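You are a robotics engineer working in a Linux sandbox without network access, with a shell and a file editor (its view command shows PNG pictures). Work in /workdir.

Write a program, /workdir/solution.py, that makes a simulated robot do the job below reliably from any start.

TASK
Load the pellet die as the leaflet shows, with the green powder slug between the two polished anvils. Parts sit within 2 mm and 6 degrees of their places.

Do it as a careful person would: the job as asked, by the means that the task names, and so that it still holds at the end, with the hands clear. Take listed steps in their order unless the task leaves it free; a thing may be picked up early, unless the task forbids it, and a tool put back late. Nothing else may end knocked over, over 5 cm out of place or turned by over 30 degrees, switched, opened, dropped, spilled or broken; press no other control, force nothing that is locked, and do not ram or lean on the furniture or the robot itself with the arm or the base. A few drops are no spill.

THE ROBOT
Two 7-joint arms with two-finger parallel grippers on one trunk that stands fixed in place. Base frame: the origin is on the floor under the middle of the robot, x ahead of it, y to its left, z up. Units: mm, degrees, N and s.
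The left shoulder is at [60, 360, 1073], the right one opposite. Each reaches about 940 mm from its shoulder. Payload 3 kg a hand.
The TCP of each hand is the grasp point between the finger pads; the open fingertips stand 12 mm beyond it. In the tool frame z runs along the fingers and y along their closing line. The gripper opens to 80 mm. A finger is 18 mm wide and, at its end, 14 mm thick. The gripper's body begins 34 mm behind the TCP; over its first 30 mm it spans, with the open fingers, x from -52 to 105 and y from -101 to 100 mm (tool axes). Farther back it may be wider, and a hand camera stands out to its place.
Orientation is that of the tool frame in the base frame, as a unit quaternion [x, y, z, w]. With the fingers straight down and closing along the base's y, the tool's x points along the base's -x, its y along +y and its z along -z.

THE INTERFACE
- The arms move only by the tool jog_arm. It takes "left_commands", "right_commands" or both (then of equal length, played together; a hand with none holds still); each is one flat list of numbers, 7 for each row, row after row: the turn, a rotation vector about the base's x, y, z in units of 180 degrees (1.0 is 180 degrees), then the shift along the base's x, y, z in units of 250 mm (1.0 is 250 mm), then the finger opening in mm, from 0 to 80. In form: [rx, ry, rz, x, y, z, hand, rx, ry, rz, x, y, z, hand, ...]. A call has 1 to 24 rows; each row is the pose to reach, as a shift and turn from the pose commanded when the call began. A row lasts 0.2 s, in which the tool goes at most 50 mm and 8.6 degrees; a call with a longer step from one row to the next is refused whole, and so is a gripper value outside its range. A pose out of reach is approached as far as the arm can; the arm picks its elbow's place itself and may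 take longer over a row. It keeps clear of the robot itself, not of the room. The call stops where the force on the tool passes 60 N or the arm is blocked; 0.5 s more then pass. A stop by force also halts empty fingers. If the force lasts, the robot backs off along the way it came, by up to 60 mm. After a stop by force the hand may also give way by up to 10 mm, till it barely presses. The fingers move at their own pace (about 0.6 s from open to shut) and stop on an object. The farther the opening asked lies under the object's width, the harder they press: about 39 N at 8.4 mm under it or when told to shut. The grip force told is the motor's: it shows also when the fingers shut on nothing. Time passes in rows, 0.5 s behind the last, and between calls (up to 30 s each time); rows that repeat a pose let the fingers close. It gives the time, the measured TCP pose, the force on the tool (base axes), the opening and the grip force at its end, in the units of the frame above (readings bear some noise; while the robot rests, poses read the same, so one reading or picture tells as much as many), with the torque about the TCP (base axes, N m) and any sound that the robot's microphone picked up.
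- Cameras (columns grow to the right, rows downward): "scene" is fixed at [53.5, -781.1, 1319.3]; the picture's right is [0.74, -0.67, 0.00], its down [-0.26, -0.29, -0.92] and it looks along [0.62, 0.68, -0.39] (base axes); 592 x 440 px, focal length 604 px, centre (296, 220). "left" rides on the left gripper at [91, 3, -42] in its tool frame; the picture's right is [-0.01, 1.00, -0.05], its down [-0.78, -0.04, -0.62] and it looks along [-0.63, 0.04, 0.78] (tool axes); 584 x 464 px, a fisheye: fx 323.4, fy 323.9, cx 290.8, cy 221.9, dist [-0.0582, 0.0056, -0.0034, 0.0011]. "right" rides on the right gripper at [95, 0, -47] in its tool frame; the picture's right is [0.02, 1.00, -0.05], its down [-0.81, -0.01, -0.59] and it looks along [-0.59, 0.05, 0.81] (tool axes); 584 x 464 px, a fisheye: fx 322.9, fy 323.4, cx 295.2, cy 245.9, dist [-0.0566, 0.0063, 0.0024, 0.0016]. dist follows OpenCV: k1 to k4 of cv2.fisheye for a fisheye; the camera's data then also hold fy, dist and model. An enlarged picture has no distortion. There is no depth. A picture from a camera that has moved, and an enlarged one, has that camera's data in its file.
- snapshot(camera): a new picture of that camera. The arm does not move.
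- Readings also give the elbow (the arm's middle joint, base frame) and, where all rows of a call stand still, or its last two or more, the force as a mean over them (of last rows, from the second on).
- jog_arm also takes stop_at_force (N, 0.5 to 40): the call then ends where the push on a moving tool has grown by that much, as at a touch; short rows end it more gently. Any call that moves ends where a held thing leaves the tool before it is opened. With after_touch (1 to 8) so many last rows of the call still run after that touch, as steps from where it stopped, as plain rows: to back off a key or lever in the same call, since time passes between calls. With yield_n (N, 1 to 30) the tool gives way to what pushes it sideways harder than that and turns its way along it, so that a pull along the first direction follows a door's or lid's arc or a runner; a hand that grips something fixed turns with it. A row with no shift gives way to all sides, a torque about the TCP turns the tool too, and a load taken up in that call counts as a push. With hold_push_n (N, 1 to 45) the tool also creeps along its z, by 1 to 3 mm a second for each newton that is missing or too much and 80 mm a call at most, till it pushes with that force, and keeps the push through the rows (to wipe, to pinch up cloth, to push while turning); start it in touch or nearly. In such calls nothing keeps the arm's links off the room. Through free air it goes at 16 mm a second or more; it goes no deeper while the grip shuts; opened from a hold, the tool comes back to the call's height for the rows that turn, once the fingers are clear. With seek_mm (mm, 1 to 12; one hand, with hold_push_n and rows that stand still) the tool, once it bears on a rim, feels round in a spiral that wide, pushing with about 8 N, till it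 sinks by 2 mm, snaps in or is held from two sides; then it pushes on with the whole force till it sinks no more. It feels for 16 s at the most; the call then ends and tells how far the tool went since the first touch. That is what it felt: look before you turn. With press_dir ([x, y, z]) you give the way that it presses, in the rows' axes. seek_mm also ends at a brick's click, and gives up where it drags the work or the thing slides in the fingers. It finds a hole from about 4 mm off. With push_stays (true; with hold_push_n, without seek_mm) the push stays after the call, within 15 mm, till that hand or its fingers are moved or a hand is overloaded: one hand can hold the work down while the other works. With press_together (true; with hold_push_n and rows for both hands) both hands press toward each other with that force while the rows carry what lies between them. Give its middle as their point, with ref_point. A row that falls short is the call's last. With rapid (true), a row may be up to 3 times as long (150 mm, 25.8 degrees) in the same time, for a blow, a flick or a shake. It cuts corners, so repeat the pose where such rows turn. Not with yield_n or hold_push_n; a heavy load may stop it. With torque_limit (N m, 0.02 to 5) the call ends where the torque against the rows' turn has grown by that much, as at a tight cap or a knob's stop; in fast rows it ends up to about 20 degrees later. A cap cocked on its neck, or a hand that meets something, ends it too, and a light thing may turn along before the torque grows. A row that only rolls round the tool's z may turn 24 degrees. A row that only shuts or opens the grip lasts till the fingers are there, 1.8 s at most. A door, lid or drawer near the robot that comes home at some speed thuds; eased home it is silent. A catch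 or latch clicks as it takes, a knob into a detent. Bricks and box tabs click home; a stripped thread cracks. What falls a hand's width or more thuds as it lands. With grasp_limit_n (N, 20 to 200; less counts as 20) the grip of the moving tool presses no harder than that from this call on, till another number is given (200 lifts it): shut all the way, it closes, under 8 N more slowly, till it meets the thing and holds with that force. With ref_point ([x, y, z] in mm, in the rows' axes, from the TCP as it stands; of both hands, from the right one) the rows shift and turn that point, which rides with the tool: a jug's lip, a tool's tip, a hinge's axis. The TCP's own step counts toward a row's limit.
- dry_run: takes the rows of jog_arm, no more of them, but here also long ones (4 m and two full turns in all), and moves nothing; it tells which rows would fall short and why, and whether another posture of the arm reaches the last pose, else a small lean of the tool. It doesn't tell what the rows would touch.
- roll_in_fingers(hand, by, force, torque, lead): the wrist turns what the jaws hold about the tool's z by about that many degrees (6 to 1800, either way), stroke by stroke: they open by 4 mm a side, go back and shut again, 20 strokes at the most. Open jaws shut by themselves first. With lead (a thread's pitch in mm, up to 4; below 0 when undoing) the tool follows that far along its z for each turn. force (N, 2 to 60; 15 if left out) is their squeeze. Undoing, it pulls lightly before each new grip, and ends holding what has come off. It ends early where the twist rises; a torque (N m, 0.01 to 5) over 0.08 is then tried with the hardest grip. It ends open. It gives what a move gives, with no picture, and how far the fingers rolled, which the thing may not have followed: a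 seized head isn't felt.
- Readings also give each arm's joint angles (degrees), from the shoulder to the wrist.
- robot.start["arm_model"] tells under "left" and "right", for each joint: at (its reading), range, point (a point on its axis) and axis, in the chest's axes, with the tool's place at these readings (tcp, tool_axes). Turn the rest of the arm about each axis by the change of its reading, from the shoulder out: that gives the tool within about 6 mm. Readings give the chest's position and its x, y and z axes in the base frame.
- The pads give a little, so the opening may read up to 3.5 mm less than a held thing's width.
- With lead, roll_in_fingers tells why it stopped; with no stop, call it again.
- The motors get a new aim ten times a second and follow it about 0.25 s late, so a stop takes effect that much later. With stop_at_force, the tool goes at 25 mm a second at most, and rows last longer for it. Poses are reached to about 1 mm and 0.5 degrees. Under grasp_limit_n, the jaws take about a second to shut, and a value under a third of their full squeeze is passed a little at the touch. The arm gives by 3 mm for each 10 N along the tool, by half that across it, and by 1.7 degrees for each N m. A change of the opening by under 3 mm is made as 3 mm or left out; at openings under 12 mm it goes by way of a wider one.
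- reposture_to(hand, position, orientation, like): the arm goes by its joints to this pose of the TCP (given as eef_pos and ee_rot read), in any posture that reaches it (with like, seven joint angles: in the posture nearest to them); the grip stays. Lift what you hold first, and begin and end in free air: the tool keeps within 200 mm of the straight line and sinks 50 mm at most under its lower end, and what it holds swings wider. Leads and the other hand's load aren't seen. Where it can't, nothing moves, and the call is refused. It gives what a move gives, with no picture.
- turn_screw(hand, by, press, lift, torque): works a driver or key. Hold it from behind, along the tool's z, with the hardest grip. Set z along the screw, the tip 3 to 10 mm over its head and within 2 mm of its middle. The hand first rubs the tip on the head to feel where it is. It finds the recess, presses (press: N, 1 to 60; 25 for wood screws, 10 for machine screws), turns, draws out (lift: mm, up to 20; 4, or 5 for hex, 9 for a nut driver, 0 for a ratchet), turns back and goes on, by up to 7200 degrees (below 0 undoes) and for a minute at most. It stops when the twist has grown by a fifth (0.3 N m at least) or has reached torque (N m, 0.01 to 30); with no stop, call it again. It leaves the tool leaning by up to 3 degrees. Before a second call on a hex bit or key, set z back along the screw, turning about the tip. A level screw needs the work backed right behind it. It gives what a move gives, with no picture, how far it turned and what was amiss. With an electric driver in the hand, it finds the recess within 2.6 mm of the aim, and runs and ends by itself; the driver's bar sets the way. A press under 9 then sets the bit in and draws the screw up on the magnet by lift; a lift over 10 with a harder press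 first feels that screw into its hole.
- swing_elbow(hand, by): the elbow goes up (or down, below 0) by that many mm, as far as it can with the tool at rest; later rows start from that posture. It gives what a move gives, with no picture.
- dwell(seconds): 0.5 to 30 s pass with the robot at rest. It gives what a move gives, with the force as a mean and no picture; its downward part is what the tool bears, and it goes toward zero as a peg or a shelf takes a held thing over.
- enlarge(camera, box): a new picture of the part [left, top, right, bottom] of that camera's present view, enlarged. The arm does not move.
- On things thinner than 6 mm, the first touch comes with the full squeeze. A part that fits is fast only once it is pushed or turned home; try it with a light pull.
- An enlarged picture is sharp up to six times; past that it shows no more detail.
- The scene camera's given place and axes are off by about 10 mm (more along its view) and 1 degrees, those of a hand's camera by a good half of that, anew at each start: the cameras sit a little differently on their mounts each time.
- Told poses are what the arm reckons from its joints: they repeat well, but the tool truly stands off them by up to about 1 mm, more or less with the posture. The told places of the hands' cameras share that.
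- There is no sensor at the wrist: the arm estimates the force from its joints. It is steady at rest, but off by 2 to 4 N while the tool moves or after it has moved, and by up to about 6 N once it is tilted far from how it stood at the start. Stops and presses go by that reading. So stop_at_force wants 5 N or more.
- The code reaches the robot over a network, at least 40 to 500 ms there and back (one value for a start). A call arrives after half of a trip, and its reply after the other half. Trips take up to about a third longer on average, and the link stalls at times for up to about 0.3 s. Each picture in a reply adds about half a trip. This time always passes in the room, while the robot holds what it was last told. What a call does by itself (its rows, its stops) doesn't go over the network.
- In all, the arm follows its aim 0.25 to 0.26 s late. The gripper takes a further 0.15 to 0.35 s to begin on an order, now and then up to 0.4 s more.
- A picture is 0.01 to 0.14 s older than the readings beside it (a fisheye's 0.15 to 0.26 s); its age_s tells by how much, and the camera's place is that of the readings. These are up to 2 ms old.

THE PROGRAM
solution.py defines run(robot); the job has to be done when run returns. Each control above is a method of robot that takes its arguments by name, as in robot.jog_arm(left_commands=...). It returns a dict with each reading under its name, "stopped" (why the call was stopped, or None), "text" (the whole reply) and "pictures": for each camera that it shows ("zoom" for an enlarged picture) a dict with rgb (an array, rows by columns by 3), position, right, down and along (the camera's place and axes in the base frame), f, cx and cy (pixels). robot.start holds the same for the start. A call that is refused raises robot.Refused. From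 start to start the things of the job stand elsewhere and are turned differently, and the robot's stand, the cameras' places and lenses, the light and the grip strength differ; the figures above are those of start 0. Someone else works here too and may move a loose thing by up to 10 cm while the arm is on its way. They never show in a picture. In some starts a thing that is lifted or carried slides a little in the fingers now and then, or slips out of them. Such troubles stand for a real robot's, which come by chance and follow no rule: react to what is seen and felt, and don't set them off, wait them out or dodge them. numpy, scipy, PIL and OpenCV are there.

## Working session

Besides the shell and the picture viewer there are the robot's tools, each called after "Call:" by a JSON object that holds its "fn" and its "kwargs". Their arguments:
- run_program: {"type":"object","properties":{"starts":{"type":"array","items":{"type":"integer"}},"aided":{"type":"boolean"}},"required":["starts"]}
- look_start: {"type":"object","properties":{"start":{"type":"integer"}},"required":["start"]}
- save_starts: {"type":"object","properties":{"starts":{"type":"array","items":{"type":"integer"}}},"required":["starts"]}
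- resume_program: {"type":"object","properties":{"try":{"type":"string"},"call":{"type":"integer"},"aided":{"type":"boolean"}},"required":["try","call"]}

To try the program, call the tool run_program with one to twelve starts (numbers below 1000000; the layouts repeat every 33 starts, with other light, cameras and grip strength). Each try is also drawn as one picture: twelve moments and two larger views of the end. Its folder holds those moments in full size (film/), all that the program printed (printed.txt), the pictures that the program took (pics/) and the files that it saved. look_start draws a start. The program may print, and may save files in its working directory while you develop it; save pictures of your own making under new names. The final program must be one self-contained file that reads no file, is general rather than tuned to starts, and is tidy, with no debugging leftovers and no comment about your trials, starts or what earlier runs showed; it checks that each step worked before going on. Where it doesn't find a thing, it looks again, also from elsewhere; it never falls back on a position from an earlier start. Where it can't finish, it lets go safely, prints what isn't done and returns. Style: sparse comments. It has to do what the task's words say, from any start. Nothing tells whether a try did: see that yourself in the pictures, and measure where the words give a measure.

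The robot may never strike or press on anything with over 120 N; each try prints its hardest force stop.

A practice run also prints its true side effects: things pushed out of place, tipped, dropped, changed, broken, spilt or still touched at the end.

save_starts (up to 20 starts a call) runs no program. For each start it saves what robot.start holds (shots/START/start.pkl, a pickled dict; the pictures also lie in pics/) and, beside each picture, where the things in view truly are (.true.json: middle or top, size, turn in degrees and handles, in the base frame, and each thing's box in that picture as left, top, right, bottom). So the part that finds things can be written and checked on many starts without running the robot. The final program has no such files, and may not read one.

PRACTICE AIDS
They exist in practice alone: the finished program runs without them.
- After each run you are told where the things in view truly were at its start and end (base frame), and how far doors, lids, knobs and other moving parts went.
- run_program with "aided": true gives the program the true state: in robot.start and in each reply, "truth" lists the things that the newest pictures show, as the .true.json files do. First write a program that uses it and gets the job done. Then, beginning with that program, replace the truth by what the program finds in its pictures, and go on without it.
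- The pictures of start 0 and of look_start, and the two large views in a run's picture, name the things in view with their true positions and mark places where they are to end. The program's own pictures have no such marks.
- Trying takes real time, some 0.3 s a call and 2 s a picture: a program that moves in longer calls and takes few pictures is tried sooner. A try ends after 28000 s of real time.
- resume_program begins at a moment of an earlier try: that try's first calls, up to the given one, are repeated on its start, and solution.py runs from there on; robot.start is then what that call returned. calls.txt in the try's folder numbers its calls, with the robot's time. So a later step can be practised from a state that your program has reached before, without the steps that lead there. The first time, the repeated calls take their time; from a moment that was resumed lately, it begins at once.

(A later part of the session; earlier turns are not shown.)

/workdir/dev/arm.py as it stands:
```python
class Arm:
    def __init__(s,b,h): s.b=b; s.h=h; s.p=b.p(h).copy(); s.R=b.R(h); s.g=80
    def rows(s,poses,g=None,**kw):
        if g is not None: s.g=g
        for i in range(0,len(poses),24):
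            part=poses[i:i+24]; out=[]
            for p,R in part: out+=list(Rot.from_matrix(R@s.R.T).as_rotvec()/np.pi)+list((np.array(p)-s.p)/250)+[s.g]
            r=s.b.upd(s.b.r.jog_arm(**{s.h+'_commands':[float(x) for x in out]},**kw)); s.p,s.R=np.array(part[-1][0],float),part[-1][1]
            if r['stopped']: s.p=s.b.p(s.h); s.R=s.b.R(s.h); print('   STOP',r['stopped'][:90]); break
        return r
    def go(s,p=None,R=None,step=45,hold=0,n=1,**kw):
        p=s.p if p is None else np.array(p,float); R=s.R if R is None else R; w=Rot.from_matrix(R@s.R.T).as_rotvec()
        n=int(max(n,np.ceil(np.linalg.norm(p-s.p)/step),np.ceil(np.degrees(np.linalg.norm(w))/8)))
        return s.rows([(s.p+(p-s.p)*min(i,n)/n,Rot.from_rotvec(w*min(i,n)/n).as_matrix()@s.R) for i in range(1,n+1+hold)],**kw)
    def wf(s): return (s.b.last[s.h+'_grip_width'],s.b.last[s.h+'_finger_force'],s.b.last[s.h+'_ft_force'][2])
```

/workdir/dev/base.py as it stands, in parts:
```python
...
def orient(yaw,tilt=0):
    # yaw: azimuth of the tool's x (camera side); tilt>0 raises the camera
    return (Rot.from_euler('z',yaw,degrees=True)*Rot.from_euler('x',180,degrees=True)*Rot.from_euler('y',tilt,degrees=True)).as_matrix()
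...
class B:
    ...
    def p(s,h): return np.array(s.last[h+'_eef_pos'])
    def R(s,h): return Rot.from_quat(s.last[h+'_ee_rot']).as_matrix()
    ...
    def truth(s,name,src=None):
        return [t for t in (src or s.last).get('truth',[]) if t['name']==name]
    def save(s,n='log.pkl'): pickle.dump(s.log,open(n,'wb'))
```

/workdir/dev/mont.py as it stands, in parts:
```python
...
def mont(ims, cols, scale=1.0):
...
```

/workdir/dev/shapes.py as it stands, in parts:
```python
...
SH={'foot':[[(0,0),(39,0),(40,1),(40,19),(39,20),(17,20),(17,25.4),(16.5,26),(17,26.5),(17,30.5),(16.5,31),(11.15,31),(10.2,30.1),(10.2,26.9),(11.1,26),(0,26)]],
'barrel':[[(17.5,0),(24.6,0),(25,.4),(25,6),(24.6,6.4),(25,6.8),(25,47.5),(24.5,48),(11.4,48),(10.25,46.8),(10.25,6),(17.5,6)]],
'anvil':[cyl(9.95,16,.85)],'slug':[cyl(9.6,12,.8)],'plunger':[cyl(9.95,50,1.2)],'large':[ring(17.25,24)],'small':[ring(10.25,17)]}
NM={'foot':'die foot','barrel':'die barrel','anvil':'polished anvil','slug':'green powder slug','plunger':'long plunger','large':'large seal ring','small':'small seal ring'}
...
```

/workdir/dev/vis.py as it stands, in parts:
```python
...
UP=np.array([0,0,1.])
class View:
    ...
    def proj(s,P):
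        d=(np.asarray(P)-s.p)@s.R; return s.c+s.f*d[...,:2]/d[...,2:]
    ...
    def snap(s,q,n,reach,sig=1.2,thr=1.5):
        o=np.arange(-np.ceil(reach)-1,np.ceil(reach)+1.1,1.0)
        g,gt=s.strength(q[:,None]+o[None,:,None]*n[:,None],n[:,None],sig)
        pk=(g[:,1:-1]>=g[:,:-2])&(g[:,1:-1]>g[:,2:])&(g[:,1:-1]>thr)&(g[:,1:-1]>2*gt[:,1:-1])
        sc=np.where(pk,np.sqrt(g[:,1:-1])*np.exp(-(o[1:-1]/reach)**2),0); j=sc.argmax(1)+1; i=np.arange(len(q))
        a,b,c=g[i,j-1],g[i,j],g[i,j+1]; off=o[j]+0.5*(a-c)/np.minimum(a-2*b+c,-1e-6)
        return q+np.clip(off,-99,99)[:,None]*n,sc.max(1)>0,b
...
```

Call:
{"fn": "run_program", "kwargs": {"starts": [0], "aided": true}}

```text
start 0: the program ran to its end; ended at 203 s after 152 calls; force stops 3, the hardest at 60 N; side effects: the hand isn't clear of die collar; picture: runs/013_start0/film.png
truly, at the start (base frame, mm): die foot middle [674.0, -72.0, 864.0], turned -161.0 degrees; large seal ring middle [661.0, 263.0, 869.0], turned -4.0 degrees; polished anvil middle [629.0, 105.0, 866.0], turned -113.0 degrees; die barrel middle [762.0, 256.0, 881.0], turned 99.0 degrees; green powder slug middle [667.0, 59.0, 864.0], turned -169.0 degrees; polished anvil middle [728.0, 99.0, 866.0], turned -60.0 degrees; long plunger middle [716.0, 31.0, 882.0], turned -51.0 degrees; small seal ring middle [658.0, 180.0, 869.0], turned -7.0 degrees; die leaflet middle [686.0, -392.0, 982.0], turned -90.0 degrees; die parts board middle [700.0, 147.0, 860.0], turned -92.0 degrees; balance power switch middle [907.0, 251.0, 895.0], turned to -7.0 degrees (shut -7.0, open 7.0); balance tare button middle [909.0, 122.0, 896.0], slid to -0.0 (shut 0.0, open 3.0); chalk suspension tube middle [875.0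, -228.0, 902.0], turned -90.0 degrees; chalk suspension tube middle [876.0, -305.0, 902.0], turned -90.0 degrees; hot plate stirrer speed dial middle [896.0, -123.0, 902.0], turned to 101.3 degrees (shut 0.0, open 240.0)
truly, at the end (base frame, mm): die foot middle [674.0, -72.0, 864.0], turned -161.0 degrees; large seal ring middle [655.0, 243.0, 868.0], turned -24.0 degrees; polished anvil middle [634.0, 103.0, 866.0], turned -113.0 degrees; die barrel middle [767.0, 254.0, 881.0], turned 99.0 degrees; green powder slug middle [673.0, 56.0, 864.0], turned -169.0 degrees; polished anvil middle [715.0, 145.0, 866.0], turned -59.0 degrees; long plunger middle [721.0, 28.0, 882.0], turned -52.0 degrees; small seal ring middle [665.0, 175.0, 869.0], turned -3.0 degrees; die parts board middle [707.0, 142.0, 860.0], turned -92.0 degrees; glass rod middle [839.0, -45.0, 853.0], turned -90.0 degrees; balance tare button middle [909.0, 122.0, 896.0], slid to -0.0 (shut 0.0, open 3.0); main bench first top drawer middle [773.0, 40.0, 677.0], slid to 0.0 (shut 0.0, open 370.0); balance power switch middle [907.0, 251.0, 895.0], turned to -7.0 degrees (shut -7.0, open 7.0); hot plate stirrer heat dial middle [895.0, -26.0, 902.0], turned to 200.2 degrees (shut 0.0, open 240.0); hot plate stirrer power switch middle [896.0, -74.0, 895.0], turned to -7.0 degrees (shut -7.0, open 7.0); hot plate stirrer speed dial middle [896.0, -123.0, 902.0], turned to 101.3 degrees (shut 0.0, open 240.0)
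truly, parts that move: balance power switch turns from -7 (shut) to 7 (open) degrees: -7 at the start, -7 to -7 on the way, -7 at the end; balance tare button slides from 0 (shut) to 3 (open) mm: -0 at the start, -0 to -0 on the way, -0 at the end; hot plate stirrer speed dial turns from 0 (shut) to 240 (open) degrees: 101.3 at the start, 101.3 to 101.3 on the way, 101.3 at the end; hot plate stirrer heat dial turns from 0 (shut) to 240 (open) degrees: 200.2 at the start, 200.2 to 200.2 on the way, 200.2 at the end; balance pan slides from -1 (shut) to 6 (open) mm: -0 at the start, -0 to -0 on the way, -0 at the end; hot plate stirrer power switch turns from -7 (shut) to 7 (open) degrees: -7 at the start, -7 to -7 on the way, -7 at the end; main bench first top drawer slides from 0 (shut) to 370 (open) mm: 0 at the start, 0 to 0 on the way, 0 at the end
gs
   STOP stopped in row 5 (left hand): the force on the tool passed its limit at 60 N (the readings
     released [('large sea', [662.0, 264.0, 870.0], 5, -1.0), ('die parts', [701.0, 147.0, 860.0], 0, -92.0)]
[[ 8.3   8.2   7.5   7.2   7.1   6.9   6.9   6.9   6.9   6.8   6.8   6.8   6.8   6.8 ]
 [ 1.12  3.41 40.95 40.95 10.28  8.54 10.64 12.59 14.58 16.56 18.52 20.5  22.46 24.43]]
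   STOP stopped in row 3 (left hand): the held thing left the tool; the commanded pose is now the 
large tip 1.2 dx 0 g 37 c [663.16 260.55 866.5 ] 0.43 [ 0.04  0.55 -0.1 ] | (44.2, 31.2, -0.5) -> (36.5, 0.1, -1.1) 
     [('large sea', [663.0, 264.0, 870.0], 5, -4.0), ('die parts', [703.0, 147.0, 860.0], 0, -92.0)] 
     [('large sea', [659.0, 258.0, 871.0], 12, -12.0), ('die parts', [704.0, 147.0, 860.0], 0, -92.0)] 
[[ 0.    1.  ]
 [ 1.2   3.7 ]
 [-0.47  1.11]
 [-0.1  -0.1 ]
 [44.2  36.5 ]
 [31.1   0.9 ]]
     released [('large sea', [656.0, 252.0, 869.0], 22, -12.0), ('die parts', [704.0, 147.0, 860.0], 0, -92.0)]
[[ 8.8   7.9   7.4   7.3   6.8   6.2   6.1   5.8   5.6   5.4   5.2   5.1   4.9   4.7 ]
 [ 1.29  1.76  3.01  3.75  6.11  7.79  8.66 10.72 12.96 15.   17.13 17.3  18.82 21.43]]
small tip 1.2 dx 0 g 30 c [660.94 176.28 866.5 ] 0.16 [ 0.36 30.72 12.  ] | (30.4, 0.0, 3.4) -> (30.4, 0.0, -5.7) 
     [('small sea', [665.0, 176.0, 869.0], 0, -3.0), ('die parts', [707.0, 143.0, 860.0], 0, -92.0)] 
     [('small sea', [665.0, 176.0, 869.0], 0, -3.0), ('die parts', [707.0, 143.0, 860.0], 0, -92.0)] 
[[ 0. ]
 [13. ]
 [ 3.3]
 [ 1. ]
 [30.4]
 [ 0. ]]
     released [('small sea', [665.0, 176.0, 869.0], 0, -3.0), ('die parts', [707.0, 143.0, 860.0], 0, -92.0)]
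[[17.7  17.1  16.5  16.   15.   14.8  14.6  14.5  14.2  13.8  13.5  13.4  13.2  12.3 ]
 [-3.1  -2.48 -1.24 -0.63  0.73  1.8   4.17  4.72  6.68  8.75 10.2  10.29 11.81 12.72]]
small tip 1.2 dx 0 g 27 c [664.83 175.92 866.5 ] 0.84 [-3.83 31.48 17.7 ] | (27.5, 0.0, -4.6) -> (27.5, 0.1, -6.1) 
     [('small sea', [665.0, 176.0, 869.0], 0, -3.0), ('die parts', [707.0, 142.0, 860.0], 0, -92.0)] 
     [('small sea', [665.0, 176.0, 869.0], 0, -3.0), ('die parts', [707.0, 142.0, 860.0], 0, -92.0)] 
[[ 0.  ]
 [19.  ]
 [-4.67]
 [ 5.2 ]
 [27.5 ]
 [ 0.1 ]]
     released [('small sea', [665.0, 176.0, 869.0], 0, -3.0), ('die parts', [707.0, 142.0, 860.0], 0, -92.0)]
[[18.1  17.3  16.8  16.3  15.4  15.3  14.9  14.7  14.7  14.4  14.   13.6  12.9  12.  ]
 [-4.04 -3.37 -2.39 -1.95 -0.26  0.44  1.78  4.07  4.69  6.41  8.27 10.   10.07 10.94]]
```

```bash
cd /workdir && cat runs/013_start0/printed.txt | head -50
```

```text
time_s: 10.9
left_eef_pos: [660.1, 261.9, 1000.2]
left_ee_rot: [0.707, 0.708, -0.002, -0.001]
left_ft_force: [2.8, -2.0, 0.4]
left_wrist_torque: [0.22, 0.23, -0.08]
left_grip_width: 80.0
left_finger_f
 t 10.9 [681.2, 110.8, 884.4] F [-0.1, -1.2, 1.4] w 0.0 ff 30.4 q [14.2, 65.2, 44.3, 56.5, -41.8, 71.9, -38.0]
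 t 13.8 [681.4, 110.9, 871.1] F [-2.8, -4.3, 10.8] w 0.0 ff 30.1 q [14.4, 66.1, 43.7, 56.7, -41.9, 70.7, -37.9]
   STOP stopped in row 2 (left hand): the held thing left the tool; the commanded pose is now the 
large tip 1.2 dx 0 g 43 c [660.72 263.21 866.5 ] 0.69 [-0.22 -0.41  0.1 ] | (45.1, 8.2, 2.7) -> (42.9, 0.0, 0.6) 
     [('large sea', [661.0, 263.0, 869.0], 0, -2.0), ('die parts', [700.0, 147.0, 860.0], 0, -92.0)] 
     [('large sea', [661.0, 264.0, 870.0], 0, -2.0), ('die parts', [701.0, 147.0, 860.0], 0, -92.0)] 
[[  0.     1.     2.     3.     4.     5.     6.     7.     8.  ]
 [  1.6    1.6    1.7    1.7    1.8    2.4    2.9    4.1   10.1 ]
 [  2.82   2.68  -0.19  -3.08  -5.98  -7.98  -8.86 -11.74 -11.74]
 [ 10.3   10.1   10.5   10.6   10.6   10.5   11.2   10.6    1.  ]
 [ 45.1   45.1   45.1   45.1   45.1   45.1   45.1   45.1   42.9 ]
 [  8.2    8.3    8.2    8.4    8.2    7.9    8.2    8.3    0.  ]]
     released [('large sea', [661.0, 264.0, 870.0], 0, -2.0), ('die parts', [701.0, 147.0, 860.0], 0, -92.0)]
[[ 8.9   8.1   7.    6.1   5.9   5.9   5.7   5.6   5.6   5.5   5.4   5.3   5.2   4.9 ]
 [ 0.77  0.35  1.    1.38  3.04  5.54  7.11  9.63 12.   13.31 15.2  15.03 17.12 19.11]]
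   STOP stopped in row 2 (left hand): the held thing left the tool; the commanded pose is now the 
large tip 1.2 dx 0 g 40 c [660.83 264.08 866.5 ] 0.63 [ 0.27  0.82 -0.2 ] | (44.8, 19.7, 1.3) -> (39.7, 0.1, 1.5) 
     [('large sea', [661.0, 264.0, 869.0], 1, -2.0), ('die parts', [701.0, 147.0, 860.0], 0, -92.0)] 
     [('large sea', [663.0, 263.0, 871.0], 6, -1.0), ('die parts', [701.0, 147.0, 860.0], 0, -92.0)] 
[[  0.     1.     2.     3.     4.     5.     6.     7.     8.  ]
 [  1.1    1.2    1.8    2.3    2.8    3.8    4.2    5.1    7.4 ]
 [  1.21   0.87  -2.59  -3.45  -4.41  -8.84 -10.14 -10.97 -10.99]
 [  0.3    0.7    2.1    3.1    4.     4.8    5.6    6.9    8.8 ]
 [ 44.8   44.8   44.8   44.8   44.8   44.8   44.8   44.8   44.8 ]
 [ 19.3   19.4   19.1   19.4   19.5   19.4   19.6   19.4   19.7 ]]
   STOP stopped in row 3 (left hand): the force on the tool passed its limit at 60 N (the readings
   STOP stopped in row 3 (left hand): the force on the tool passed its limit at 60 N (the readings
   STOP stopped in row 5 (left hand): the force on the tool passed its limit at 60 N (the readings
     released [('large sea', [662.0, 264.0, 870.0], 5, -1.0), ('die parts', [701.0, 147.0, 860.0], 0, -92.0)]
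[[ 8.3   8.2   7.5   7.2   7.1   6.9   6.9   6.9   6.9   6.8   6.8   6.8   6.8   6.8 ]
 [ 1.12  3.41 40.95 40.95 10.28  8.54 10.64 12.59 14.58 16.56 18.52 20.5  22.46 24.43]]
   STOP stopped in row 3 (left hand): the held thing left the tool; the commanded pose is now the 
large tip 1.2 dx 0 g 37 c [663.16 260.55 866.5 ] 0.43 [ 0.04  0.55 -0.1 ] | (44.2, 31.2, -0.5) -> (36.5, 0.1, -1.1) 
     [('large sea', [663.0, 264.0, 870.0], 5, -4.0), ('die parts', [703.0, 147.0, 860.0], 0, -92.0)] 
     [('large sea', [659.0, 258.0, 871.0], 12, -12.0), ('die parts', [704.0, 147.0, 860.0], 0, -92.0)] 
[[ 0.    1.  ]
 [ 1.2   3.7 ]
 [-0.47  1.11]
 [-0.1  -0.1 ]
 [44.2  36.5 ]
 [31.1   0.9 ]]
     released [('large sea', [656.0, 252.0, 869.0], 22, -12.0), ('die parts', [704.0, 147.0, 860.0], 0, -92.0)]
[[ 8.8   7.9   7.4   7.3   6.8   6.2   6.1   5.8   5.6   5.4   5.2   5.1   4.9   4.7 ]
```

```bash
cd /workdir && grep -n "limit" runs/013_start0/calls.txt | head -3 | cut -c1-600; head -5 runs/013_start0/calls.txt | cut -c1-300
cat > dev/exp6.py <<'E'
np.set_printoptions(precision=2,suppress=True,linewidth=170)
def run(robot):
    b=B(robot)
    try: go(b,robot)
    finally: b.save()
def go(b,robot):
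    h='left'; a=Arm(b,h); o=Arm(b,'right'); o.go([350,-450,1200])
    T=lambda n:b.truth(n,robot.start)[0]
    k=np.mean([T('long plunger')['size'][2]/50,T('die barrel')['size'][2]/48,T('die barrel')['size'][0]/50,T(NM['large'])['size'][0]/48,T(NM['small'])['size'][0]/34])
    C={n:np.array(T(NM[n])['centre']) for n in('large','small')}; m=C['large']*.45+C['small']*.55
    a.go(np.r_[m[:2],1000],g=0); a.go(m+UP*10); a.go(m-UP*4,step=.7,stop_at_force=6); zb=b.p(h)[2]-12; a.go(m+UP*40)
    print('k',k,'zb',zb,[C[n][2]-zb for n in C])
    def tr(n): return [(t['centre'],t['tilt'],t.get('yaw')) for nn in (NM[n],'die parts board') for t in b.truth(nn)]
    def attempt(n,tip,dx,g,R=orient(180,0)):
        c=C[n].copy(); c[2]=zb+8*k; r=max(r for r,z in SH[n][0])*k; off=UP*(12+tip)+R[:,0]*dx
        a.go(c+off+UP*12,R,hold=1,g=round(2*r+8))
        a.go(c+off,step=5,hold=1); er=b.p(h)-c-off
        a.go(g=g,hold=3); w1=a.wf(); z0=b.p(h)[2]
        a.go(c+off+UP*4,step=.5); w2=a.wf()
        a.go(c+off+UP*7,step=1,hold=1)
        b.snap(h,n); t=tr(n); up=t[0][0][2]-C[n][2]; ok=up>4 and t[1][1]==0
        print(n,'OD %.1f'%(2*r),'g',g,er,'|',w1,w2,a.wf(),'up',up,t,'OK' if ok else '')
        if up>2: a.go(a.p-UP*(up-1),step=1,hold=1)
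        a.go(g=round(2*r+8),hold=3); a.go(c+UP*34,R,step=5); C[n][:2]=t[0][0][:2]
        if ok: b.snap(h,n); print('   after',tr(n)[0][0][2]-C[n][2],tr(n))
        return ok
    for n,D in (('large',48),('small',34)):
        for d in range(0,-3,-1):
            if attempt(n,1.2,0,round(D*k+.3)+d): break
E
cat dev/base.py dev/vis.py dev/shapes.py dev/arm.py dev/exp6.py > solution.py
```

```text
1 3.0 s jog_arm
2 6.1 s jog_arm
3 9.6 s jog_arm
4 10.9 s jog_arm
5 13.8 s jog_arm
```

Call:
{"fn": "run_program", "kwargs": {"starts": [1,2,3,4,9,21], "aided": true}}

```text
start 1: the program ran to its end; ended at 59 s after 39 calls; force stops 0; side effects: the hand isn't clear of die collar; picture: runs/014_start1/film.png
truly, at the start (base frame, mm): die foot middle [682.0, -169.0, 872.0], turned -14.0 degrees; large seal ring middle [687.0, 146.0, 877.0], turned -169.0 degrees; polished anvil middle [772.0, 0.0, 875.0], turned 179.0 degrees; die barrel middle [761.0, 170.0, 892.0], turned -177.0 degrees; green powder slug middle [681.0, -18.0, 873.0], turned 153.0 degrees; polished anvil middle [712.0, -74.0, 875.0], turned 157.0 degrees; long plunger middle [763.0, -76.0, 893.0], turned -144.0 degrees; small seal ring middle [692.0, 72.0, 877.0], turned 3.0 degrees; die leaflet middle [688.0, -485.0, 988.0], turned -94.0 degrees; die parts board middle [734.0, 47.0, 867.0], turned -87.0 degrees; balance power switch middle [888.0, 158.0, 906.0], turned to -7.0 degrees (shut -7.0, open 7.0); balance tare button middle [891.0, 16.0, 907.0], slid to -0.0 (shut 0.0, open 3.0); chalk suspension tube middle [900.0, -433.0, 907.0], turned -107.0 degrees; settled oxide tube middle [878.0, -504.0, 907.0], turned -107.0 degrees; hot plate stirrer speed dial middle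 [904.0, -236.0, 913.0], turned to 22.0 degrees (shut 0.0, open 240.0); chalk suspension tube middle [922.0, -362.0, 907.0], turned -107.0 degrees
truly, at the end (base frame, mm): die foot middle [682.0, -169.0, 872.0], turned -14.0 degrees; large seal ring middle [685.0, 140.0, 877.0], turned -169.0 degrees; polished anvil middle [772.0, 0.0, 875.0], turned 179.0 degrees; die barrel middle [761.0, 170.0, 892.0], turned -176.0 degrees; green powder slug middle [682.0, -18.0, 873.0], turned 153.0 degrees; polished anvil middle [712.0, -74.0, 875.0], turned 157.0 degrees; long plunger middle [763.0, -76.0, 893.0], turned -144.0 degrees; small seal ring middle [692.0, 72.0, 877.0], turned 3.0 degrees; die parts board middle [734.0, 47.0, 867.0], turned -87.0 degrees; balance tare button middle [891.0, 16.0, 907.0], slid to -0.0 (shut 0.0, open 3.0); balance power switch middle [888.0, 158.0, 906.0], turned to -7.0 degrees (shut -7.0, open 7.0); 200 gram weight middle [724.0, 92.0, 667.0], turned -87.0 degrees; 100 gram weight middle [701.0, 32.0, 663.0], turned -114.0 degrees; 500 gram weight middle [736.0, -23.0, 674.0], turned -83.0 degrees; main bench first top drawer middle [769.0, -63.0, 683.0], slid to 28.3 (shut 0.0, open 370.0); glass rod middle [859.0, -152.0, 859.0], turned -92.0 degrees
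truly, parts that move: balance power switch turns from -7 (shut) to 7 (open) degrees: -7 at the start, -7 to -7 on the way, -7 at the end; balance tare button slides from 0 (shut) to 3 (open) mm: -0 at the start, -0 to -0 on the way, -0 at the end; hot plate stirrer speed dial turns from 0 (shut) to 240 (open) degrees: 22 at the start, 22 to 22 on the way, 22 at the end; hot plate stirrer heat dial turns from 0 (shut) to 240 (open) degrees: 82.8 at the start, 82.8 to 82.8 on the way, 82.8 at the end; balance pan slides from -1 (shut) to 6 (open) mm: 0 at the start, 0 to 0 on the way, 0 at the end; main bench first top drawer slides from 0 (shut) to 370 (open) mm: 28.3 at the start, 28.3 to 28.3 on the way, 28.3 at the end; hot plate stirrer power switch turns from -7 (shut) to 7 (open) degrees: -7 at the start, -7 to -7 on the way, -7 at the end
   STOP stopped in row 18 (left hand): the force on the tool changed by as much as was asked; the 
k 1.0607647058823528 zb 866.6 [np.float64(10.399999999999977), np.float64(10.399999999999977)]
large OD 50.9 g 51 [-0.3   0.2  -0.09] | (51.2, 0.0, 0.6) (51.2, 0.0, 0.2) (51.2, 0.1, -1.5) up 0.0 [([687.0, 146.0, 877.0], 0, -169.0), ([734.0, 47.0, 867.0], 0, -87.0)] 
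large OD 50.9 g 50 [ 0.1   0.   -0.69] | (50.2, 0.1, 0.5) (50.2, 0.1, -1.1) (50.2, 0.0, -1.5) up 0.0 [([687.0, 146.0, 877.0], 0, -169.0), ([734.0, 47.0, 867.0], 0, -87.0)] 
   STOP stopped in row 3 (left hand): the held thing left the tool; the commanded pose is now the 
large OD 50.9 g 49 [ 0.    0.1  -0.39] | (48.6, 58.7, 0.4) (48.6, 0.1, -0.3) (48.6, 0.0, -0.7) up 0.0 [([685.0, 140.0, 877.0], 20, -169.0), ([734.0, 47.0, 867.0], 0, -87.0)] 
small OD 36.1 g 36 [ 0.   -0.2   0.21] | (35.8, 2.7, 0.3) (35.8, 0.3, -1.0) (35.8, 1.0, -1.2) up 6.0 [([692.0, 72.0, 883.0], 0, 3.0), ([734.0, 47.0, 867.0], 0, -87.0)] OK
   after 0.0 [([692.0, 72.0, 877.0], 0, 3.0), ([734.0, 47.0, 867.0], 0, -87.0)]

start 2: the program ran to its end; ended at 69 s after 47 calls; force stops 0; side effects: the hand isn't clear of die anvil; picture: runs/014_start2/film.png
truly, at the start (base frame, mm): die foot middle [706.0, -221.0, 860.0], turned 143.0 degrees; large seal ring middle [710.0, 159.0, 864.0], turned -2.0 degrees; polished anvil middle [681.0, 35.0, 862.0], turned 156.0 degrees; die barrel middle [790.0, 159.0, 878.0], turned 3.0 degrees; green powder slug middle [678.0, -48.0, 860.0], turned -68.0 degrees; polished anvil middle [784.0, 26.0, 862.0], turned 152.0 degrees; long plunger middle [747.0, -56.0, 879.0], turned 133.0 degrees; small seal ring middle [698.0, 81.0, 864.0], turned 171.0 degrees; die leaflet middle [662.0, -489.0, 978.0], turned -95.0 degrees; chalk suspension tube middle [854.0, -424.0, 897.0], turned -97.0 degrees; chalk suspension tube middle [862.0, -350.0, 897.0], turned -97.0 degrees; settled oxide tube middle [845.0, -499.0, 897.0], turned -97.0 degrees; die parts board middle [735.0, 46.0, 855.0], turned -99.0 degrees; wax tube middle [841.0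, -536.0, 897.0], turned -97.0 degrees; yellow tube rack middle [852.0, -443.0, 869.0], turned -97.0 degrees
truly, at the end (base frame, mm): die foot middle [706.0, -221.0, 860.0], turned 143.0 degrees; large seal ring middle [710.0, 159.0, 864.0], turned -6.0 degrees; polished anvil middle [681.0, 35.0, 862.0], turned 156.0 degrees; die barrel middle [790.0, 159.0, 878.0], turned 3.0 degrees; green powder slug middle [678.0, -48.0, 860.0], turned -68.0 degrees; polished anvil middle [784.0, 26.0, 862.0], turned 152.0 degrees; long plunger middle [747.0, -56.0, 879.0], turned 133.0 degrees; small seal ring middle [698.0, 81.0, 864.0], turned 171.0 degrees; die parts board middle [735.0, 46.0, 855.0], turned -99.0 degrees; balance tare button middle [939.0, -5.0, 892.0], slid to -0.0 (shut 0.0, open 3.0); balance power switch middle [952.0, 126.0, 892.0], turned to -7.0 degrees (shut -7.0, open 7.0); main bench first top drawer middle [795.0, -69.0, 673.0], slid to 0.0 (shut 0.0, open 370.0); glass rod middle [849.0, -161.0, 849.0], turned -97.0 degrees; hot plate stirrer heat dial middle [905.0, -147.0, 900.0], turned to 107.9 degrees (shut 0.0, open 240.0); hot plate stirrer power switch middle [901.0, -197.0, 892.0], turned to -7.0 degrees (shut -7.0, open 7.0); balance middle [1040.0, 48.0, 879.0], turned -97.0 degrees
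truly, parts that move: balance power switch turns from -7 (shut) to 7 (open) degrees: -7 at the start, -7 to -7 on the way, -7 at the end; balance tare button slides from 0 (shut) to 3 (open) mm: -0 at the start, -0 to -0 on the way, -0 at the end; hot plate stirrer heat dial turns from 0 (shut) to 240 (open) degrees: 107.9 at the start, 107.9 to 107.9 on the way, 107.9 at the end; hot plate stirrer power switch turns from -7 (shut) to 7 (open) degrees: -7 at the start, -7 to -7 on the way, -7 at the end; main bench first top drawer slides from 0 (shut) to 370 (open) mm: 0 at the start, 0 to 0 on the way, 0 at the end; balance pan slides from -1 (shut) to 6 (open) mm: -0 at the start, -0 to -0 on the way, -0 at the end
   STOP stopped in row 17 (left hand): the force on the tool changed by as much as was asked; the 
k 0.9614509803921569 zb 854.4 [np.float64(9.600000000000023), np.float64(9.600000000000023)]
large OD 46.1 g 46 [ 0.3  -0.5  -0.19] | (46.3, 1.9, 0.1) (45.8, 0.1, 0.0) (45.8, 0.0, -0.4) up 1.0 [([710.0, 159.0, 865.0], 1, -4.0), ([735.0, 46.0, 855.0], 0, -99.0)] 
   STOP stopped in row 8 (left hand): the held thing left the tool; the commanded pose is now the 
large OD 46.1 g 45 [-0.1   0.2  -0.29] | (46.1, 5.6, 1.1) (44.9, 0.0, 0.5) (44.9, 0.0, 0.6) up 0.0 [([710.0, 159.0, 864.0], 0, -5.0), ([735.0, 46.0, 855.0], 0, -99.0)] 
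   STOP stopped in row 8 (left hand): the held thing left the tool; the commanded pose is now the 
large OD 46.1 g 44 [ 0.2   0.   -0.59] | (45.6, 7.9, 0.7) (43.9, 0.1, -0.2) (43.9, 0.0, -0.5) up 0.0 [([710.0, 159.0, 864.0], 0, -6.0), ([735.0, 46.0, 855.0], 0, -99.0)] 
small OD 32.7 g 33 [0.   0.1  0.01] | (32.9, 0.1, 0.9) (32.9, 0.0, 0.6) (32.9, 0.0, 0.7) up 0.0 [([698.0, 81.0, 864.0], 0, 171.0), ([735.0, 46.0, 855.0], 0, -99.0)] 
small OD 32.7 g 32 [0.1  0.1  0.01] | (32.4, 2.3, 0.6) (32.2, 0.3, 0.2) (32.2, 0.3, -0.1) up 6.0 [([698.0, 81.0, 870.0], 0, 171.0), ([735.0, 46.0, 855.0], 0, -99.0)] OK
   after 0.0 [([698.0, 81.0, 864.0], 0, 171.0), ([735.0, 46.0, 855.0], 0, -99.0)]

start 3: the program ran to its end; ended at 92 s after 53 calls; force stops 0; side effects: the hand isn't clear of die anvil; picture: runs/014_start3/film.png
truly, at the start (base frame, mm): die foot middle [749.0, -226.0, 867.0], turned -104.0 degrees; large seal ring middle [724.0, 97.0, 870.0], turned -151.0 degrees; polished anvil middle [714.0, -28.0, 868.0], turned -149.0 degrees; die barrel middle [794.0, 76.0, 885.0], turned 122.0 degrees; green powder slug middle [793.0, -60.0, 866.0], turned -47.0 degrees; polished anvil middle [731.0, -122.0, 868.0], turned -105.0 degrees; long plunger middle [788.0, -118.0, 886.0], turned 112.0 degrees; small seal ring middle [720.0, 16.0, 870.0], turned 4.0 degrees; die parts board middle [761.0, -13.0, 860.0], turned -91.0 degrees
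truly, at the end (base frame, mm): die foot middle [749.0, -226.0, 867.0], turned -104.0 degrees; large seal ring middle [724.0, 96.0, 870.0], turned -151.0 degrees; polished anvil middle [717.0, -33.0, 870.0], turned 180.0 degrees; die barrel middle [794.0, 76.0, 885.0], turned 122.0 degrees; green powder slug middle [793.0, -61.0, 866.0], turned -47.0 degrees; polished anvil middle [731.0, -122.0, 868.0], turned -105.0 degrees; long plunger middle [789.0, -118.0, 886.0], turned 112.0 degrees; small seal ring middle [721.0, 17.0, 870.0], turned 6.0 degrees; die parts board middle [761.0, -13.0, 860.0], turned -91.0 degrees; balance tare button middle [997.0, -17.0, 901.0], slid to -0.0 (shut 0.0, open 3.0); main bench first top drawer middle [866.0, -90.0, 678.0], slid to 0.0 (shut 0.0, open 370.0); glass rod middle [929.0, -177.0, 854.0], turned -91.0 degrees; balance power switch middle [998.0, 123.0, 900.0], turned to -7.0 degrees (shut -7.0, open 7.0); hot plate stirrer heat dial middle [979.0, -156.0, 907.0], turned to 81.5 degrees (shut 0.0, open 240.0); hot plate stirrer power switch middle [979.0, -208.0, 900.0], turned to -7.0 degrees (shut -7.0, open 7.0); balance middle [1099.0, 50.0, 887.0], turned -91.0 degrees
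truly, parts that move: balance tare button slides from 0 (shut) to 3 (open) mm: -0 at the start, -0 to -0 on the way, -0 at the end; balance power switch turns from -7 (shut) to 7 (open) degrees: -7 at the start, -7 to -7 on the way, -7 at the end; hot plate stirrer heat dial turns from 0 (shut) to 240 (open) degrees: 81.5 at the start, 81.5 to 81.5 on the way, 81.5 at the end; hot plate stirrer power switch turns from -7 (shut) to 7 (open) degrees: -7 at the start, -7 to -7 on the way, -7 at the end; main bench first top drawer slides from 0 (shut) to 370 (open) mm: 0 at the start, 0 to 0 on the way, 0 at the end; hot plate stirrer speed dial turns from 0 (shut) to 240 (open) degrees: 222.1 at the start, 222.1 to 222.1 on the way, 222.1 at the end
   STOP stopped in row 17 (left hand): the force on the tool changed by as much as was asked; the 
k 1.0607647058823528 zb 860.0 [np.float64(10.0), np.float64(10.0)]
large OD 50.9 g 51 [ 0.4  -0.4  -0.19] | (51.1, 0.2, 1.7) (51.1, 0.0, 0.1) (51.1, 0.1, -1.8) up 0.0 [([724.0, 96.0, 870.0], 0, -151.0), ([761.0, -13.0, 860.0], 0, -91.0)] 
   STOP stopped in row 3 (left hand): the held thing left the tool; the commanded pose is now the 
large OD 50.9 g 50 [-0.4  -0.4  -0.39] | (49.8, 44.2, 2.2) (49.6, 0.1, 0.1) (49.6, 0.1, 1.1) up 0.0 [([724.0, 96.0, 870.0], 0, -151.0), ([761.0, -13.0, 860.0], 0, -91.0)] 
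   STOP stopped in row 7 (left hand): the held thing left the tool; the commanded pose is now the 
large OD 50.9 g 49 [0.   0.4  0.11] | (50.4, 8.5, 2.1) (48.6, 0.1, 0.6) (48.6, 0.0, -0.6) up 0.0 [([724.0, 96.0, 870.0], 0, -151.0), ([761.0, -13.0, 860.0], 0, -91.0)] 
small OD 36.1 g 36 [ 1.   -0.9   6.71] | (36.5, 0.1, 11.5) (36.5, 0.1, 6.3) (36.5, 0.1, 2.1) up 0.0 [([720.0, 16.0, 870.0], 0, 4.0), ([761.0, -13.0, 860.0], 0, -91.0)] 
small OD 36.1 g 35 [ 0.9  -0.8   6.51] | (34.4, 41.8, 4.9) (35.3, 0.0, 1.1) (35.3, 0.0, -0.3) up 0.0 [([721.0, 17.0, 870.0], 0, 5.0), ([761.0, -13.0, 860.0], 0, -91.0)] 
   STOP stopped in row 4 (left hand): the held thing left the tool; the commanded pose is now the 
small OD 36.1 g 34 [-0.3  -0.2   0.01] | (35.3, 9.6, 1.3) (33.2, 0.1, 0.8) (34.8, 0.1, -0.8) up 0.0 [([721.0, 17.0, 870.0], 0, 6.0), ([761.0, -13.0, 860.0], 0, -91.0)]

start 4: the program ran to its end; ended at 58 s after 39 calls; force stops 0; side effects: the hand isn't clear of die collar; picture: runs/014_start4/film.png
truly, at the start (base frame, mm): die foot middle [653.0, -202.0, 867.0], turned -56.0 degrees; large seal ring middle [693.0, 114.0, 873.0], turned -179.0 degrees; polished anvil middle [666.0, -33.0, 870.0], turned 48.0 degrees; die barrel middle [761.0, 117.0, 885.0], turned -152.0 degrees; green powder slug middle [783.0, -21.0, 868.0], turned 165.0 degrees; polished anvil middle [683.0, -77.0, 870.0], turned -13.0 degrees; long plunger middle [749.0, -84.0, 886.0], turned 162.0 degrees; small seal ring middle [690.0, 35.0, 873.0], turned -2.0 degrees; die leaflet middle [625.0, -514.0, 985.0], turned -97.0 degrees; die parts board middle [730.0, 3.0, 863.0], turned -92.0 degrees; chalk suspension tube middle [839.0, -384.0, 906.0], turned -97.0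 degrees; hot plate stirrer speed dial middle [867.0, -285.0, 908.0], turned to 156.2 degrees (shut 0.0, open 240.0)
truly, at the end (base frame, mm): die foot middle [653.0, -202.0, 867.0], turned -56.0 degrees; large seal ring middle [694.0, 114.0, 874.0], turned 167.0 degrees; polished anvil middle [665.0, -33.0, 870.0], turned 47.0 degrees; die barrel middle [761.0, 117.0, 885.0], turned -152.0 degrees; green powder slug middle [783.0, -20.0, 868.0], turned 165.0 degrees; polished anvil middle [683.0, -76.0, 870.0], turned -13.0 degrees; long plunger middle [748.0, -84.0, 886.0], turned 162.0 degrees; small seal ring middle [690.0, 35.0, 873.0], turned -2.0 degrees; die parts board middle [730.0, 3.0, 863.0], turned -93.0 degrees; balance power switch middle [932.0, 86.0, 898.0], turned to -7.0 degrees (shut -7.0, open 7.0); glass rod middle [826.0, -198.0, 856.0], turned -97.0 degrees; main bench first top drawer middle [772.0, -106.0, 680.0], slid to 0.0 (shut 0.0, open 370.0); hot plate stirrer heat dial middle [879.0, -183.0, 908.0], turned to 190.1 degrees (shut 0.0, open 240.0); hot plate stirrer power switch middle [874.0, -234.0, 901.0], turned to -7.0 degrees (shut -7.0, open 7.0); balance middle [1018.0, 10.0, 886.0], turned -97.0 degrees; hot plate stirrer speed dial middle [867.0, -285.0, 908.0], turned to 156.2 degrees (shut 0.0, open 240.0)
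truly, parts that move: hot plate stirrer speed dial turns from 0 (shut) to 240 (open) degrees: 156.2 at the start, 156.2 to 156.2 on the way, 156.2 at the end; balance power switch turns from -7 (shut) to 7 (open) degrees: -7 at the start, -7 to -7 on the way, -7 at the end; balance tare button slides from 0 (shut) to 3 (open) mm: -0 at the start, -0 to -0 on the way, -0 at the end; hot plate stirrer heat dial turns from 0 (shut) to 240 (open) degrees: 190.1 at the start, 190.1 to 190.1 on the way, 190.1 at the end; hot plate stirrer power switch turns from -7 (shut) to 7 (open) degrees: -7 at the start, -7 to -7 on the way, -7 at the end; main bench first top drawer slides from 0 (shut) to 370 (open) mm: 0 at the start, 0 to 0 on the way, 0 at the end; balance pan slides from -1 (shut) to 6 (open) mm: -0 at the start, -0 to -0 on the way, -0 at the end
   STOP stopped in row 17 (left hand): the force on the tool changed by as much as was asked; the 
k 0.9392352941176471 zb 863.1 [np.float64(9.899999999999977), np.float64(9.899999999999977)]
large OD 45.1 g 45 [-0.1   0.4  -0.51] | (45.4, 1.2, 0.0) (45.0, 0.1, -0.8) (45.0, 0.1, 0.7) up 0.0 [([693.0, 114.0, 873.0], 1, 179.0), ([730.0, 3.0, 863.0], 0, -93.0)] 
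   STOP stopped in row 8 (left hand): the held thing left the tool; the commanded pose is now the 
large OD 45.1 g 44 [ 0.1   0.1  -0.01] | (45.0, 2.5, 0.2) (43.9, 0.4, -0.6) (43.9, 0.1, 0.3) up 1.0 [([694.0, 114.0, 874.0], 3, 179.0), ([730.0, 3.0, 863.0], 0, -93.0)] 
   STOP stopped in row 4 (left hand): the held thing left the tool; the commanded pose is now the 
large OD 45.1 g 43 [ 0.    0.2  -0.11] | (45.0, 5.6, 0.3) (43.9, 2.3, -0.1) (42.8, 0.2, -0.7) up 1.0 [([694.0, 114.0, 874.0], 4, 167.0), ([730.0, 3.0, 863.0], 0, -93.0)] 
small OD 31.9 g 32 [-0.6  -0.3  -0.21] | (32.0, 0.2, 1.6) (32.0, 0.6, -0.3) (32.0, 0.3, 1.6) up 7.0 [([691.0, 35.0, 880.0], 0, -2.0), ([730.0, 3.0, 863.0], 0, -93.0)] OK
   after 0.0 [([690.0, 35.0, 873.0], 0, -2.0), ([730.0, 3.0, 863.0], 0, -93.0)]

start 9: the program ran to its end; ended at 70 s after 47 calls; force stops 0; side effects: the hand isn't clear of die collar; picture: runs/014_start9/film.png
truly, at the start (base frame, mm): die foot middle [621.0, -174.0, 868.0], turned 130.0 degrees; large seal ring middle [652.0, 180.0, 873.0], turned 174.0 degrees; polished anvil middle [618.0, 32.0, 870.0], turned -126.0 degrees; die barrel middle [717.0, 155.0, 887.0], turned -137.0 degrees; green powder slug middle [705.0, 49.0, 868.0], turned 14.0 degrees; polished anvil middle [637.0, -25.0, 870.0], turned 162.0 degrees; long plunger middle [717.0, -24.0, 888.0], turned 69.0 degrees; small seal ring middle [642.0, 103.0, 873.0], turned -4.0 degrees; die parts board middle [682.0, 70.0, 863.0], turned -97.0 degrees; die leaflet middle [669.0, -470.0, 984.0], turned -95.0 degrees; chalk suspension tube middle [850.0, -326.0, 904.0], turned -96.0 degrees; chalk suspension tube middle [841.0, -401.0, 904.0], turned -96.0 degrees
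truly, at the end (base frame, mm): die foot middle [621.0, -174.0, 868.0], turned 130.0 degrees; large seal ring middle [651.0, 180.0, 873.0], turned 174.0 degrees; polished anvil middle [618.0, 32.0, 870.0], turned -126.0 degrees; die barrel middle [717.0, 155.0, 887.0], turned -137.0 degrees; green powder slug middle [705.0, 49.0, 868.0], turned 14.0 degrees; polished anvil middle [637.0, -25.0, 870.0], turned 162.0 degrees; long plunger middle [717.0, -24.0, 888.0], turned 69.0 degrees; small seal ring middle [642.0, 103.0, 873.0], turned -5.0 degrees; die parts board middle [682.0, 70.0, 863.0], turned -97.0 degrees; balance tare button middle [920.0, 17.0, 900.0], slid to -0.0 (shut 0.0, open 3.0); balance power switch middle [934.0, 152.0, 900.0], turned to -7.0 degrees (shut -7.0, open 7.0); main bench first top drawer middle [780.0, -46.0, 679.0], slid to 0.0 (shut 0.0, open 370.0); glass rod middle [836.0, -138.0, 855.0], turned -96.0 degrees; hot plate stirrer heat dial middle [890.0, -123.0, 907.0], turned to 82.9 degrees (shut 0.0, open 240.0); hot plate stirrer power switch middle [886.0, -174.0, 899.0], turned to -7.0 degrees (shut -7.0, open 7.0); balance middle [1025.0, 73.0, 887.0], turned -96.0 degrees
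truly, parts that move: balance power switch turns from -7 (shut) to 7 (open) degrees: -7 at the start, -7 to -7 on the way, -7 at the end; balance tare button slides from 0 (shut) to 3 (open) mm: -0 at the start, -0 to -0 on the way, -0 at the end; hot plate stirrer heat dial turns from 0 (shut) to 240 (open) degrees: 82.9 at the start, 82.9 to 82.9 on the way, 82.9 at the end; main bench first top drawer slides from 0 (shut) to 370 (open) mm: 0 at the start, 0 to 0 on the way, 0 at the end; hot plate stirrer power switch turns from -7 (shut) to 7 (open) degrees: -7 at the start, -7 to -7 on the way, -7 at the end
   STOP stopped in row 18 (left hand): the force on the tool changed by as much as was asked; the 
k 1.0385490196078433 zb 862.2 [np.float64(10.799999999999955), np.float64(10.799999999999955)]
large OD 49.9 g 50 [-0.3  -0.1  -0.71] | (50.2, 0.0, -0.4) (50.2, 0.0, 1.0) (50.2, 0.1, 1.7) up 0.0 [([652.0, 180.0, 873.0], 0, 174.0), ([682.0, 70.0, 863.0], 0, -97.0)] 
large OD 49.9 g 49 [-0.3  -0.2  -0.21] | (49.2, 0.3, 0.7) (49.2, 0.4, 0.8) (49.2, 0.2, 1.4) up 7.0 [([652.0, 180.0, 880.0], 0, 174.0), ([682.0, 70.0, 863.0], 0, -97.0)] OK
   after 0.0 [([651.0, 180.0, 873.0], 0, 174.0), ([682.0, 70.0, 863.0], 0, -97.0)]
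small OD 35.3 g 36 [-0.5  -0.2  -0.21] | (36.2, 0.0, 0.7) (36.2, 0.0, 0.1) (36.2, 0.1, 0.5) up 0.0 [([642.0, 103.0, 873.0], 0, -4.0), ([682.0, 70.0, 863.0], 0, -97.0)] 
small OD 35.3 g 35 [ 0.    0.4  -0.11] | (35.2, 0.1, 1.3) (35.2, 0.0, 0.7) (35.2, 0.1, -1.1) up 0.0 [([642.0, 103.0, 873.0], 0, -4.0), ([682.0, 70.0, 863.0], 0, -97.0)] 
   STOP stopped in row 8 (left hand): the held thing left the tool; the commanded pose is now the 
small OD 35.3 g 34 [-0.2  -0.1  -0.31] | (34.8, 3.5, 0.1) (32.4, 1.9, 0.1) (34.4, 0.1, 1.2) up 0.0 [([642.0, 103.0, 873.0], 0, -5.0), ([682.0, 70.0, 863.0], 0, -97.0)]

start 21: the program ran to its end; ended at 89 s after 53 calls; force stops 0; side effects: none; picture: runs/014_start21/film.png
truly, at the start (base frame, mm): die foot middle [666.0, -117.0, 869.0], turned -45.0 degrees; large seal ring middle [632.0, 222.0, 872.0], turned 8.0 degrees; polished anvil middle [707.0, 88.0, 871.0], turned -43.0 degrees; die barrel middle [719.0, 200.0, 888.0], turned 18.0 degrees; green powder slug middle [644.0, 81.0, 868.0], turned -41.0 degrees; polished anvil middle [618.0, 12.0, 871.0], turned -91.0 degrees; long plunger middle [713.0, 29.0, 889.0], turned -8.0 degrees; small seal ring middle [634.0, 143.0, 873.0], turned 18.0 degrees; die leaflet middle [705.0, -422.0, 985.0], turned -90.0 degrees; die parts board middle [669.0, 114.0, 863.0], turned -90.0 degrees; balance power switch middle [865.0, 254.0, 903.0], turned to -7.0 degrees (shut -7.0, open 7.0); balance tare button middle [852.0, 111.0, 904.0], slid to -0.0 (shut 0.0, open 3.0); chalk suspension tube middle [879.0, -254.0, 906.0], turned -90.0 degrees; chalk suspension tube middle [880.0, -332.0, 906.0], turned -90.0 degrees; glass rod middle [810.0, -64.0,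 856.0], turned -90.0 degrees; yellow tube rack middle [880.0, -351.0, 876.0], turned -90.0 degrees
truly, at the end (base frame, mm): die foot middle [666.0, -117.0, 869.0], turned -45.0 degrees; large seal ring middle [632.0, 223.0, 872.0], turned 9.0 degrees; polished anvil middle [707.0, 88.0, 871.0], turned -43.0 degrees; die barrel middle [719.0, 200.0, 888.0], turned 18.0 degrees; green powder slug middle [644.0, 81.0, 868.0], turned -41.0 degrees; polished anvil middle [618.0, 12.0, 871.0], turned -91.0 degrees; long plunger middle [713.0, 29.0, 889.0], turned -8.0 degrees; small seal ring middle [633.0, 143.0, 873.0], turned 15.0 degrees; die parts board middle [669.0, 114.0, 863.0], turned -90.0 degrees; balance tare button middle [852.0, 111.0, 904.0], slid to -0.0 (shut 0.0, open 3.0); balance power switch middle [865.0, 254.0, 903.0], turned to -7.0 degrees (shut -7.0, open 7.0); glass rod middle [810.0, -64.0, 856.0], turned -90.0 degrees; main bench first top drawer middle [778.0, 13.0, 680.0], slid to 0.0 (shut 0.0, open 370.0); balance middle [962.0, 171.0, 890.0], turned -96.0 degrees; balance pan middle [1005.0, 167.0, 939.0], slid to 0.0 (shut -1.0, open 6.0); main bench first upper drawer middle [750.0, 13.0, 518.0], slid to 27.8 (shut 0.0, open 370.0)
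truly, parts that move: balance power switch turns from -7 (shut) to 7 (open) degrees: -7 at the start, -7 to -7 on the way, -7 at the end; balance tare button slides from 0 (shut) to 3 (open) mm: -0 at the start, -0 to -0 on the way, -0 at the end; balance pan slides from -1 (shut) to 6 (open) mm: 0 at the start, 0 to 0 on the way, 0 at the end; main bench first top drawer slides from 0 (shut) to 370 (open) mm: 0 at the start, 0 to 0 on the way, 0 at the end; hot plate stirrer heat dial turns from 0 (shut) to 240 (open) degrees: 46.8 at the start, 46.8 to 46.8 on the way, 46.8 at the end; hot plate stirrer power switch turns from -7 (shut) to 7 (open) degrees: -7 at the start, -7 to -7 on the way, -7 at the end; main bench first upper drawer slides from 0 (shut) to 370 (open) mm: 27.8 at the start, 27.8 to 27.8 on the way, 27.8 at the end
   STOP stopped in row 16 (left hand): the force on the tool changed by as much as was asked; the 
k 1.0607647058823528 zb 862.3 [np.float64(9.700000000000045), np.float64(10.700000000000045)]
large OD 50.9 g 51 [-0.3  -0.7  -0.29] | (50.9, 0.0, -1.4) (50.9, 0.1, -2.2) (50.9, 0.1, -1.6) up 0.0 [([632.0, 222.0, 872.0], 7, 8.0), ([669.0, 114.0, 863.0], 0, -90.0)] 
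large OD 50.9 g 50 [-0.2  -0.6  -0.39] | (49.9, 0.0, 0.0) (49.9, 0.0, -1.2) (49.9, 0.0, -1.6) up 0.0 [([632.0, 222.0, 872.0], 7, 8.0), ([669.0, 114.0, 863.0], 0, -90.0)] 
large OD 50.9 g 49 [ 0.   -0.3   0.01] | (48.9, 0.0, 0.3) (48.9, 0.1, -1.2) (48.9, 0.1, -2.6) up 0.0 [([632.0, 223.0, 872.0], 10, 9.0), ([669.0, 114.0, 863.0], 0, -90.0)] 
small OD 36.1 g 36 [-0.3  -0.2  -0.09] | (35.9, 0.2, -1.3) (35.9, 0.0, -2.4) (35.9, 0.1, -1.8) up 0.0 [([634.0, 143.0, 873.0], 0, 18.0), ([669.0, 114.0, 863.0], 0, -90.0)] 
   STOP stopped in row 6 (left hand): the held thing left the tool; the commanded pose is now the 
small OD 36.1 g 35 [-0.1  -0.2  -0.19] | (35.3, 2.2, 1.3) (34.9, 0.0, -1.2) (34.9, 0.0, -0.6) up 0.0 [([633.0, 143.0, 873.0], 0, 16.0), ([669.0, 114.0, 863.0], 0, -90.0)] 
   STOP stopped in row 8 (left hand): the held thing left the tool; the commanded pose is now the 
small OD 36.1 g 34 [-0.2   0.5   0.21] | (34.8, 6.0, 1.2) (33.9, 0.1, 0.0) (33.9, 0.0, -1.0) up 0.0 [([633.0, 143.0, 873.0], 0, 15.0), ([669.0, 114.0, 863.0], 0, -90.0)]
```

```bash
cd /workdir && python - <<'E'
import pickle,cv2,sys,numpy as np
sys.path.insert(0,'dev'); from mont import mont; from cam import proj
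ims=[]
for d,i in (('014_start1',2),('014_start21',0),('014_start21',2),('014_start9',1)):
    p=pickle.load(open(f'runs/{d}/log.pkl','rb'))[i]
    c=[t for t in p['state']['truth'] if t['name']=='large seal ring'][0]['centre']; x,y=proj(p,c).astype(int)
    ims.append(cv2.resize(p['rgb'][y-100:y+100,x-110:x+110,::-1],None,fx=2.2,fy=2.2,interpolation=cv2.INTER_CUBIC))
L=pickle.load(open('runs/013_start0/log.pkl','rb'))
for i in (5,8): ims.append(cv2.resize(L[i]['rgb'][...,::-1],(440,440)))
cv2.imwrite('dev/m1.png',mont(ims,3,1))
E
```

```text
(no output)
```

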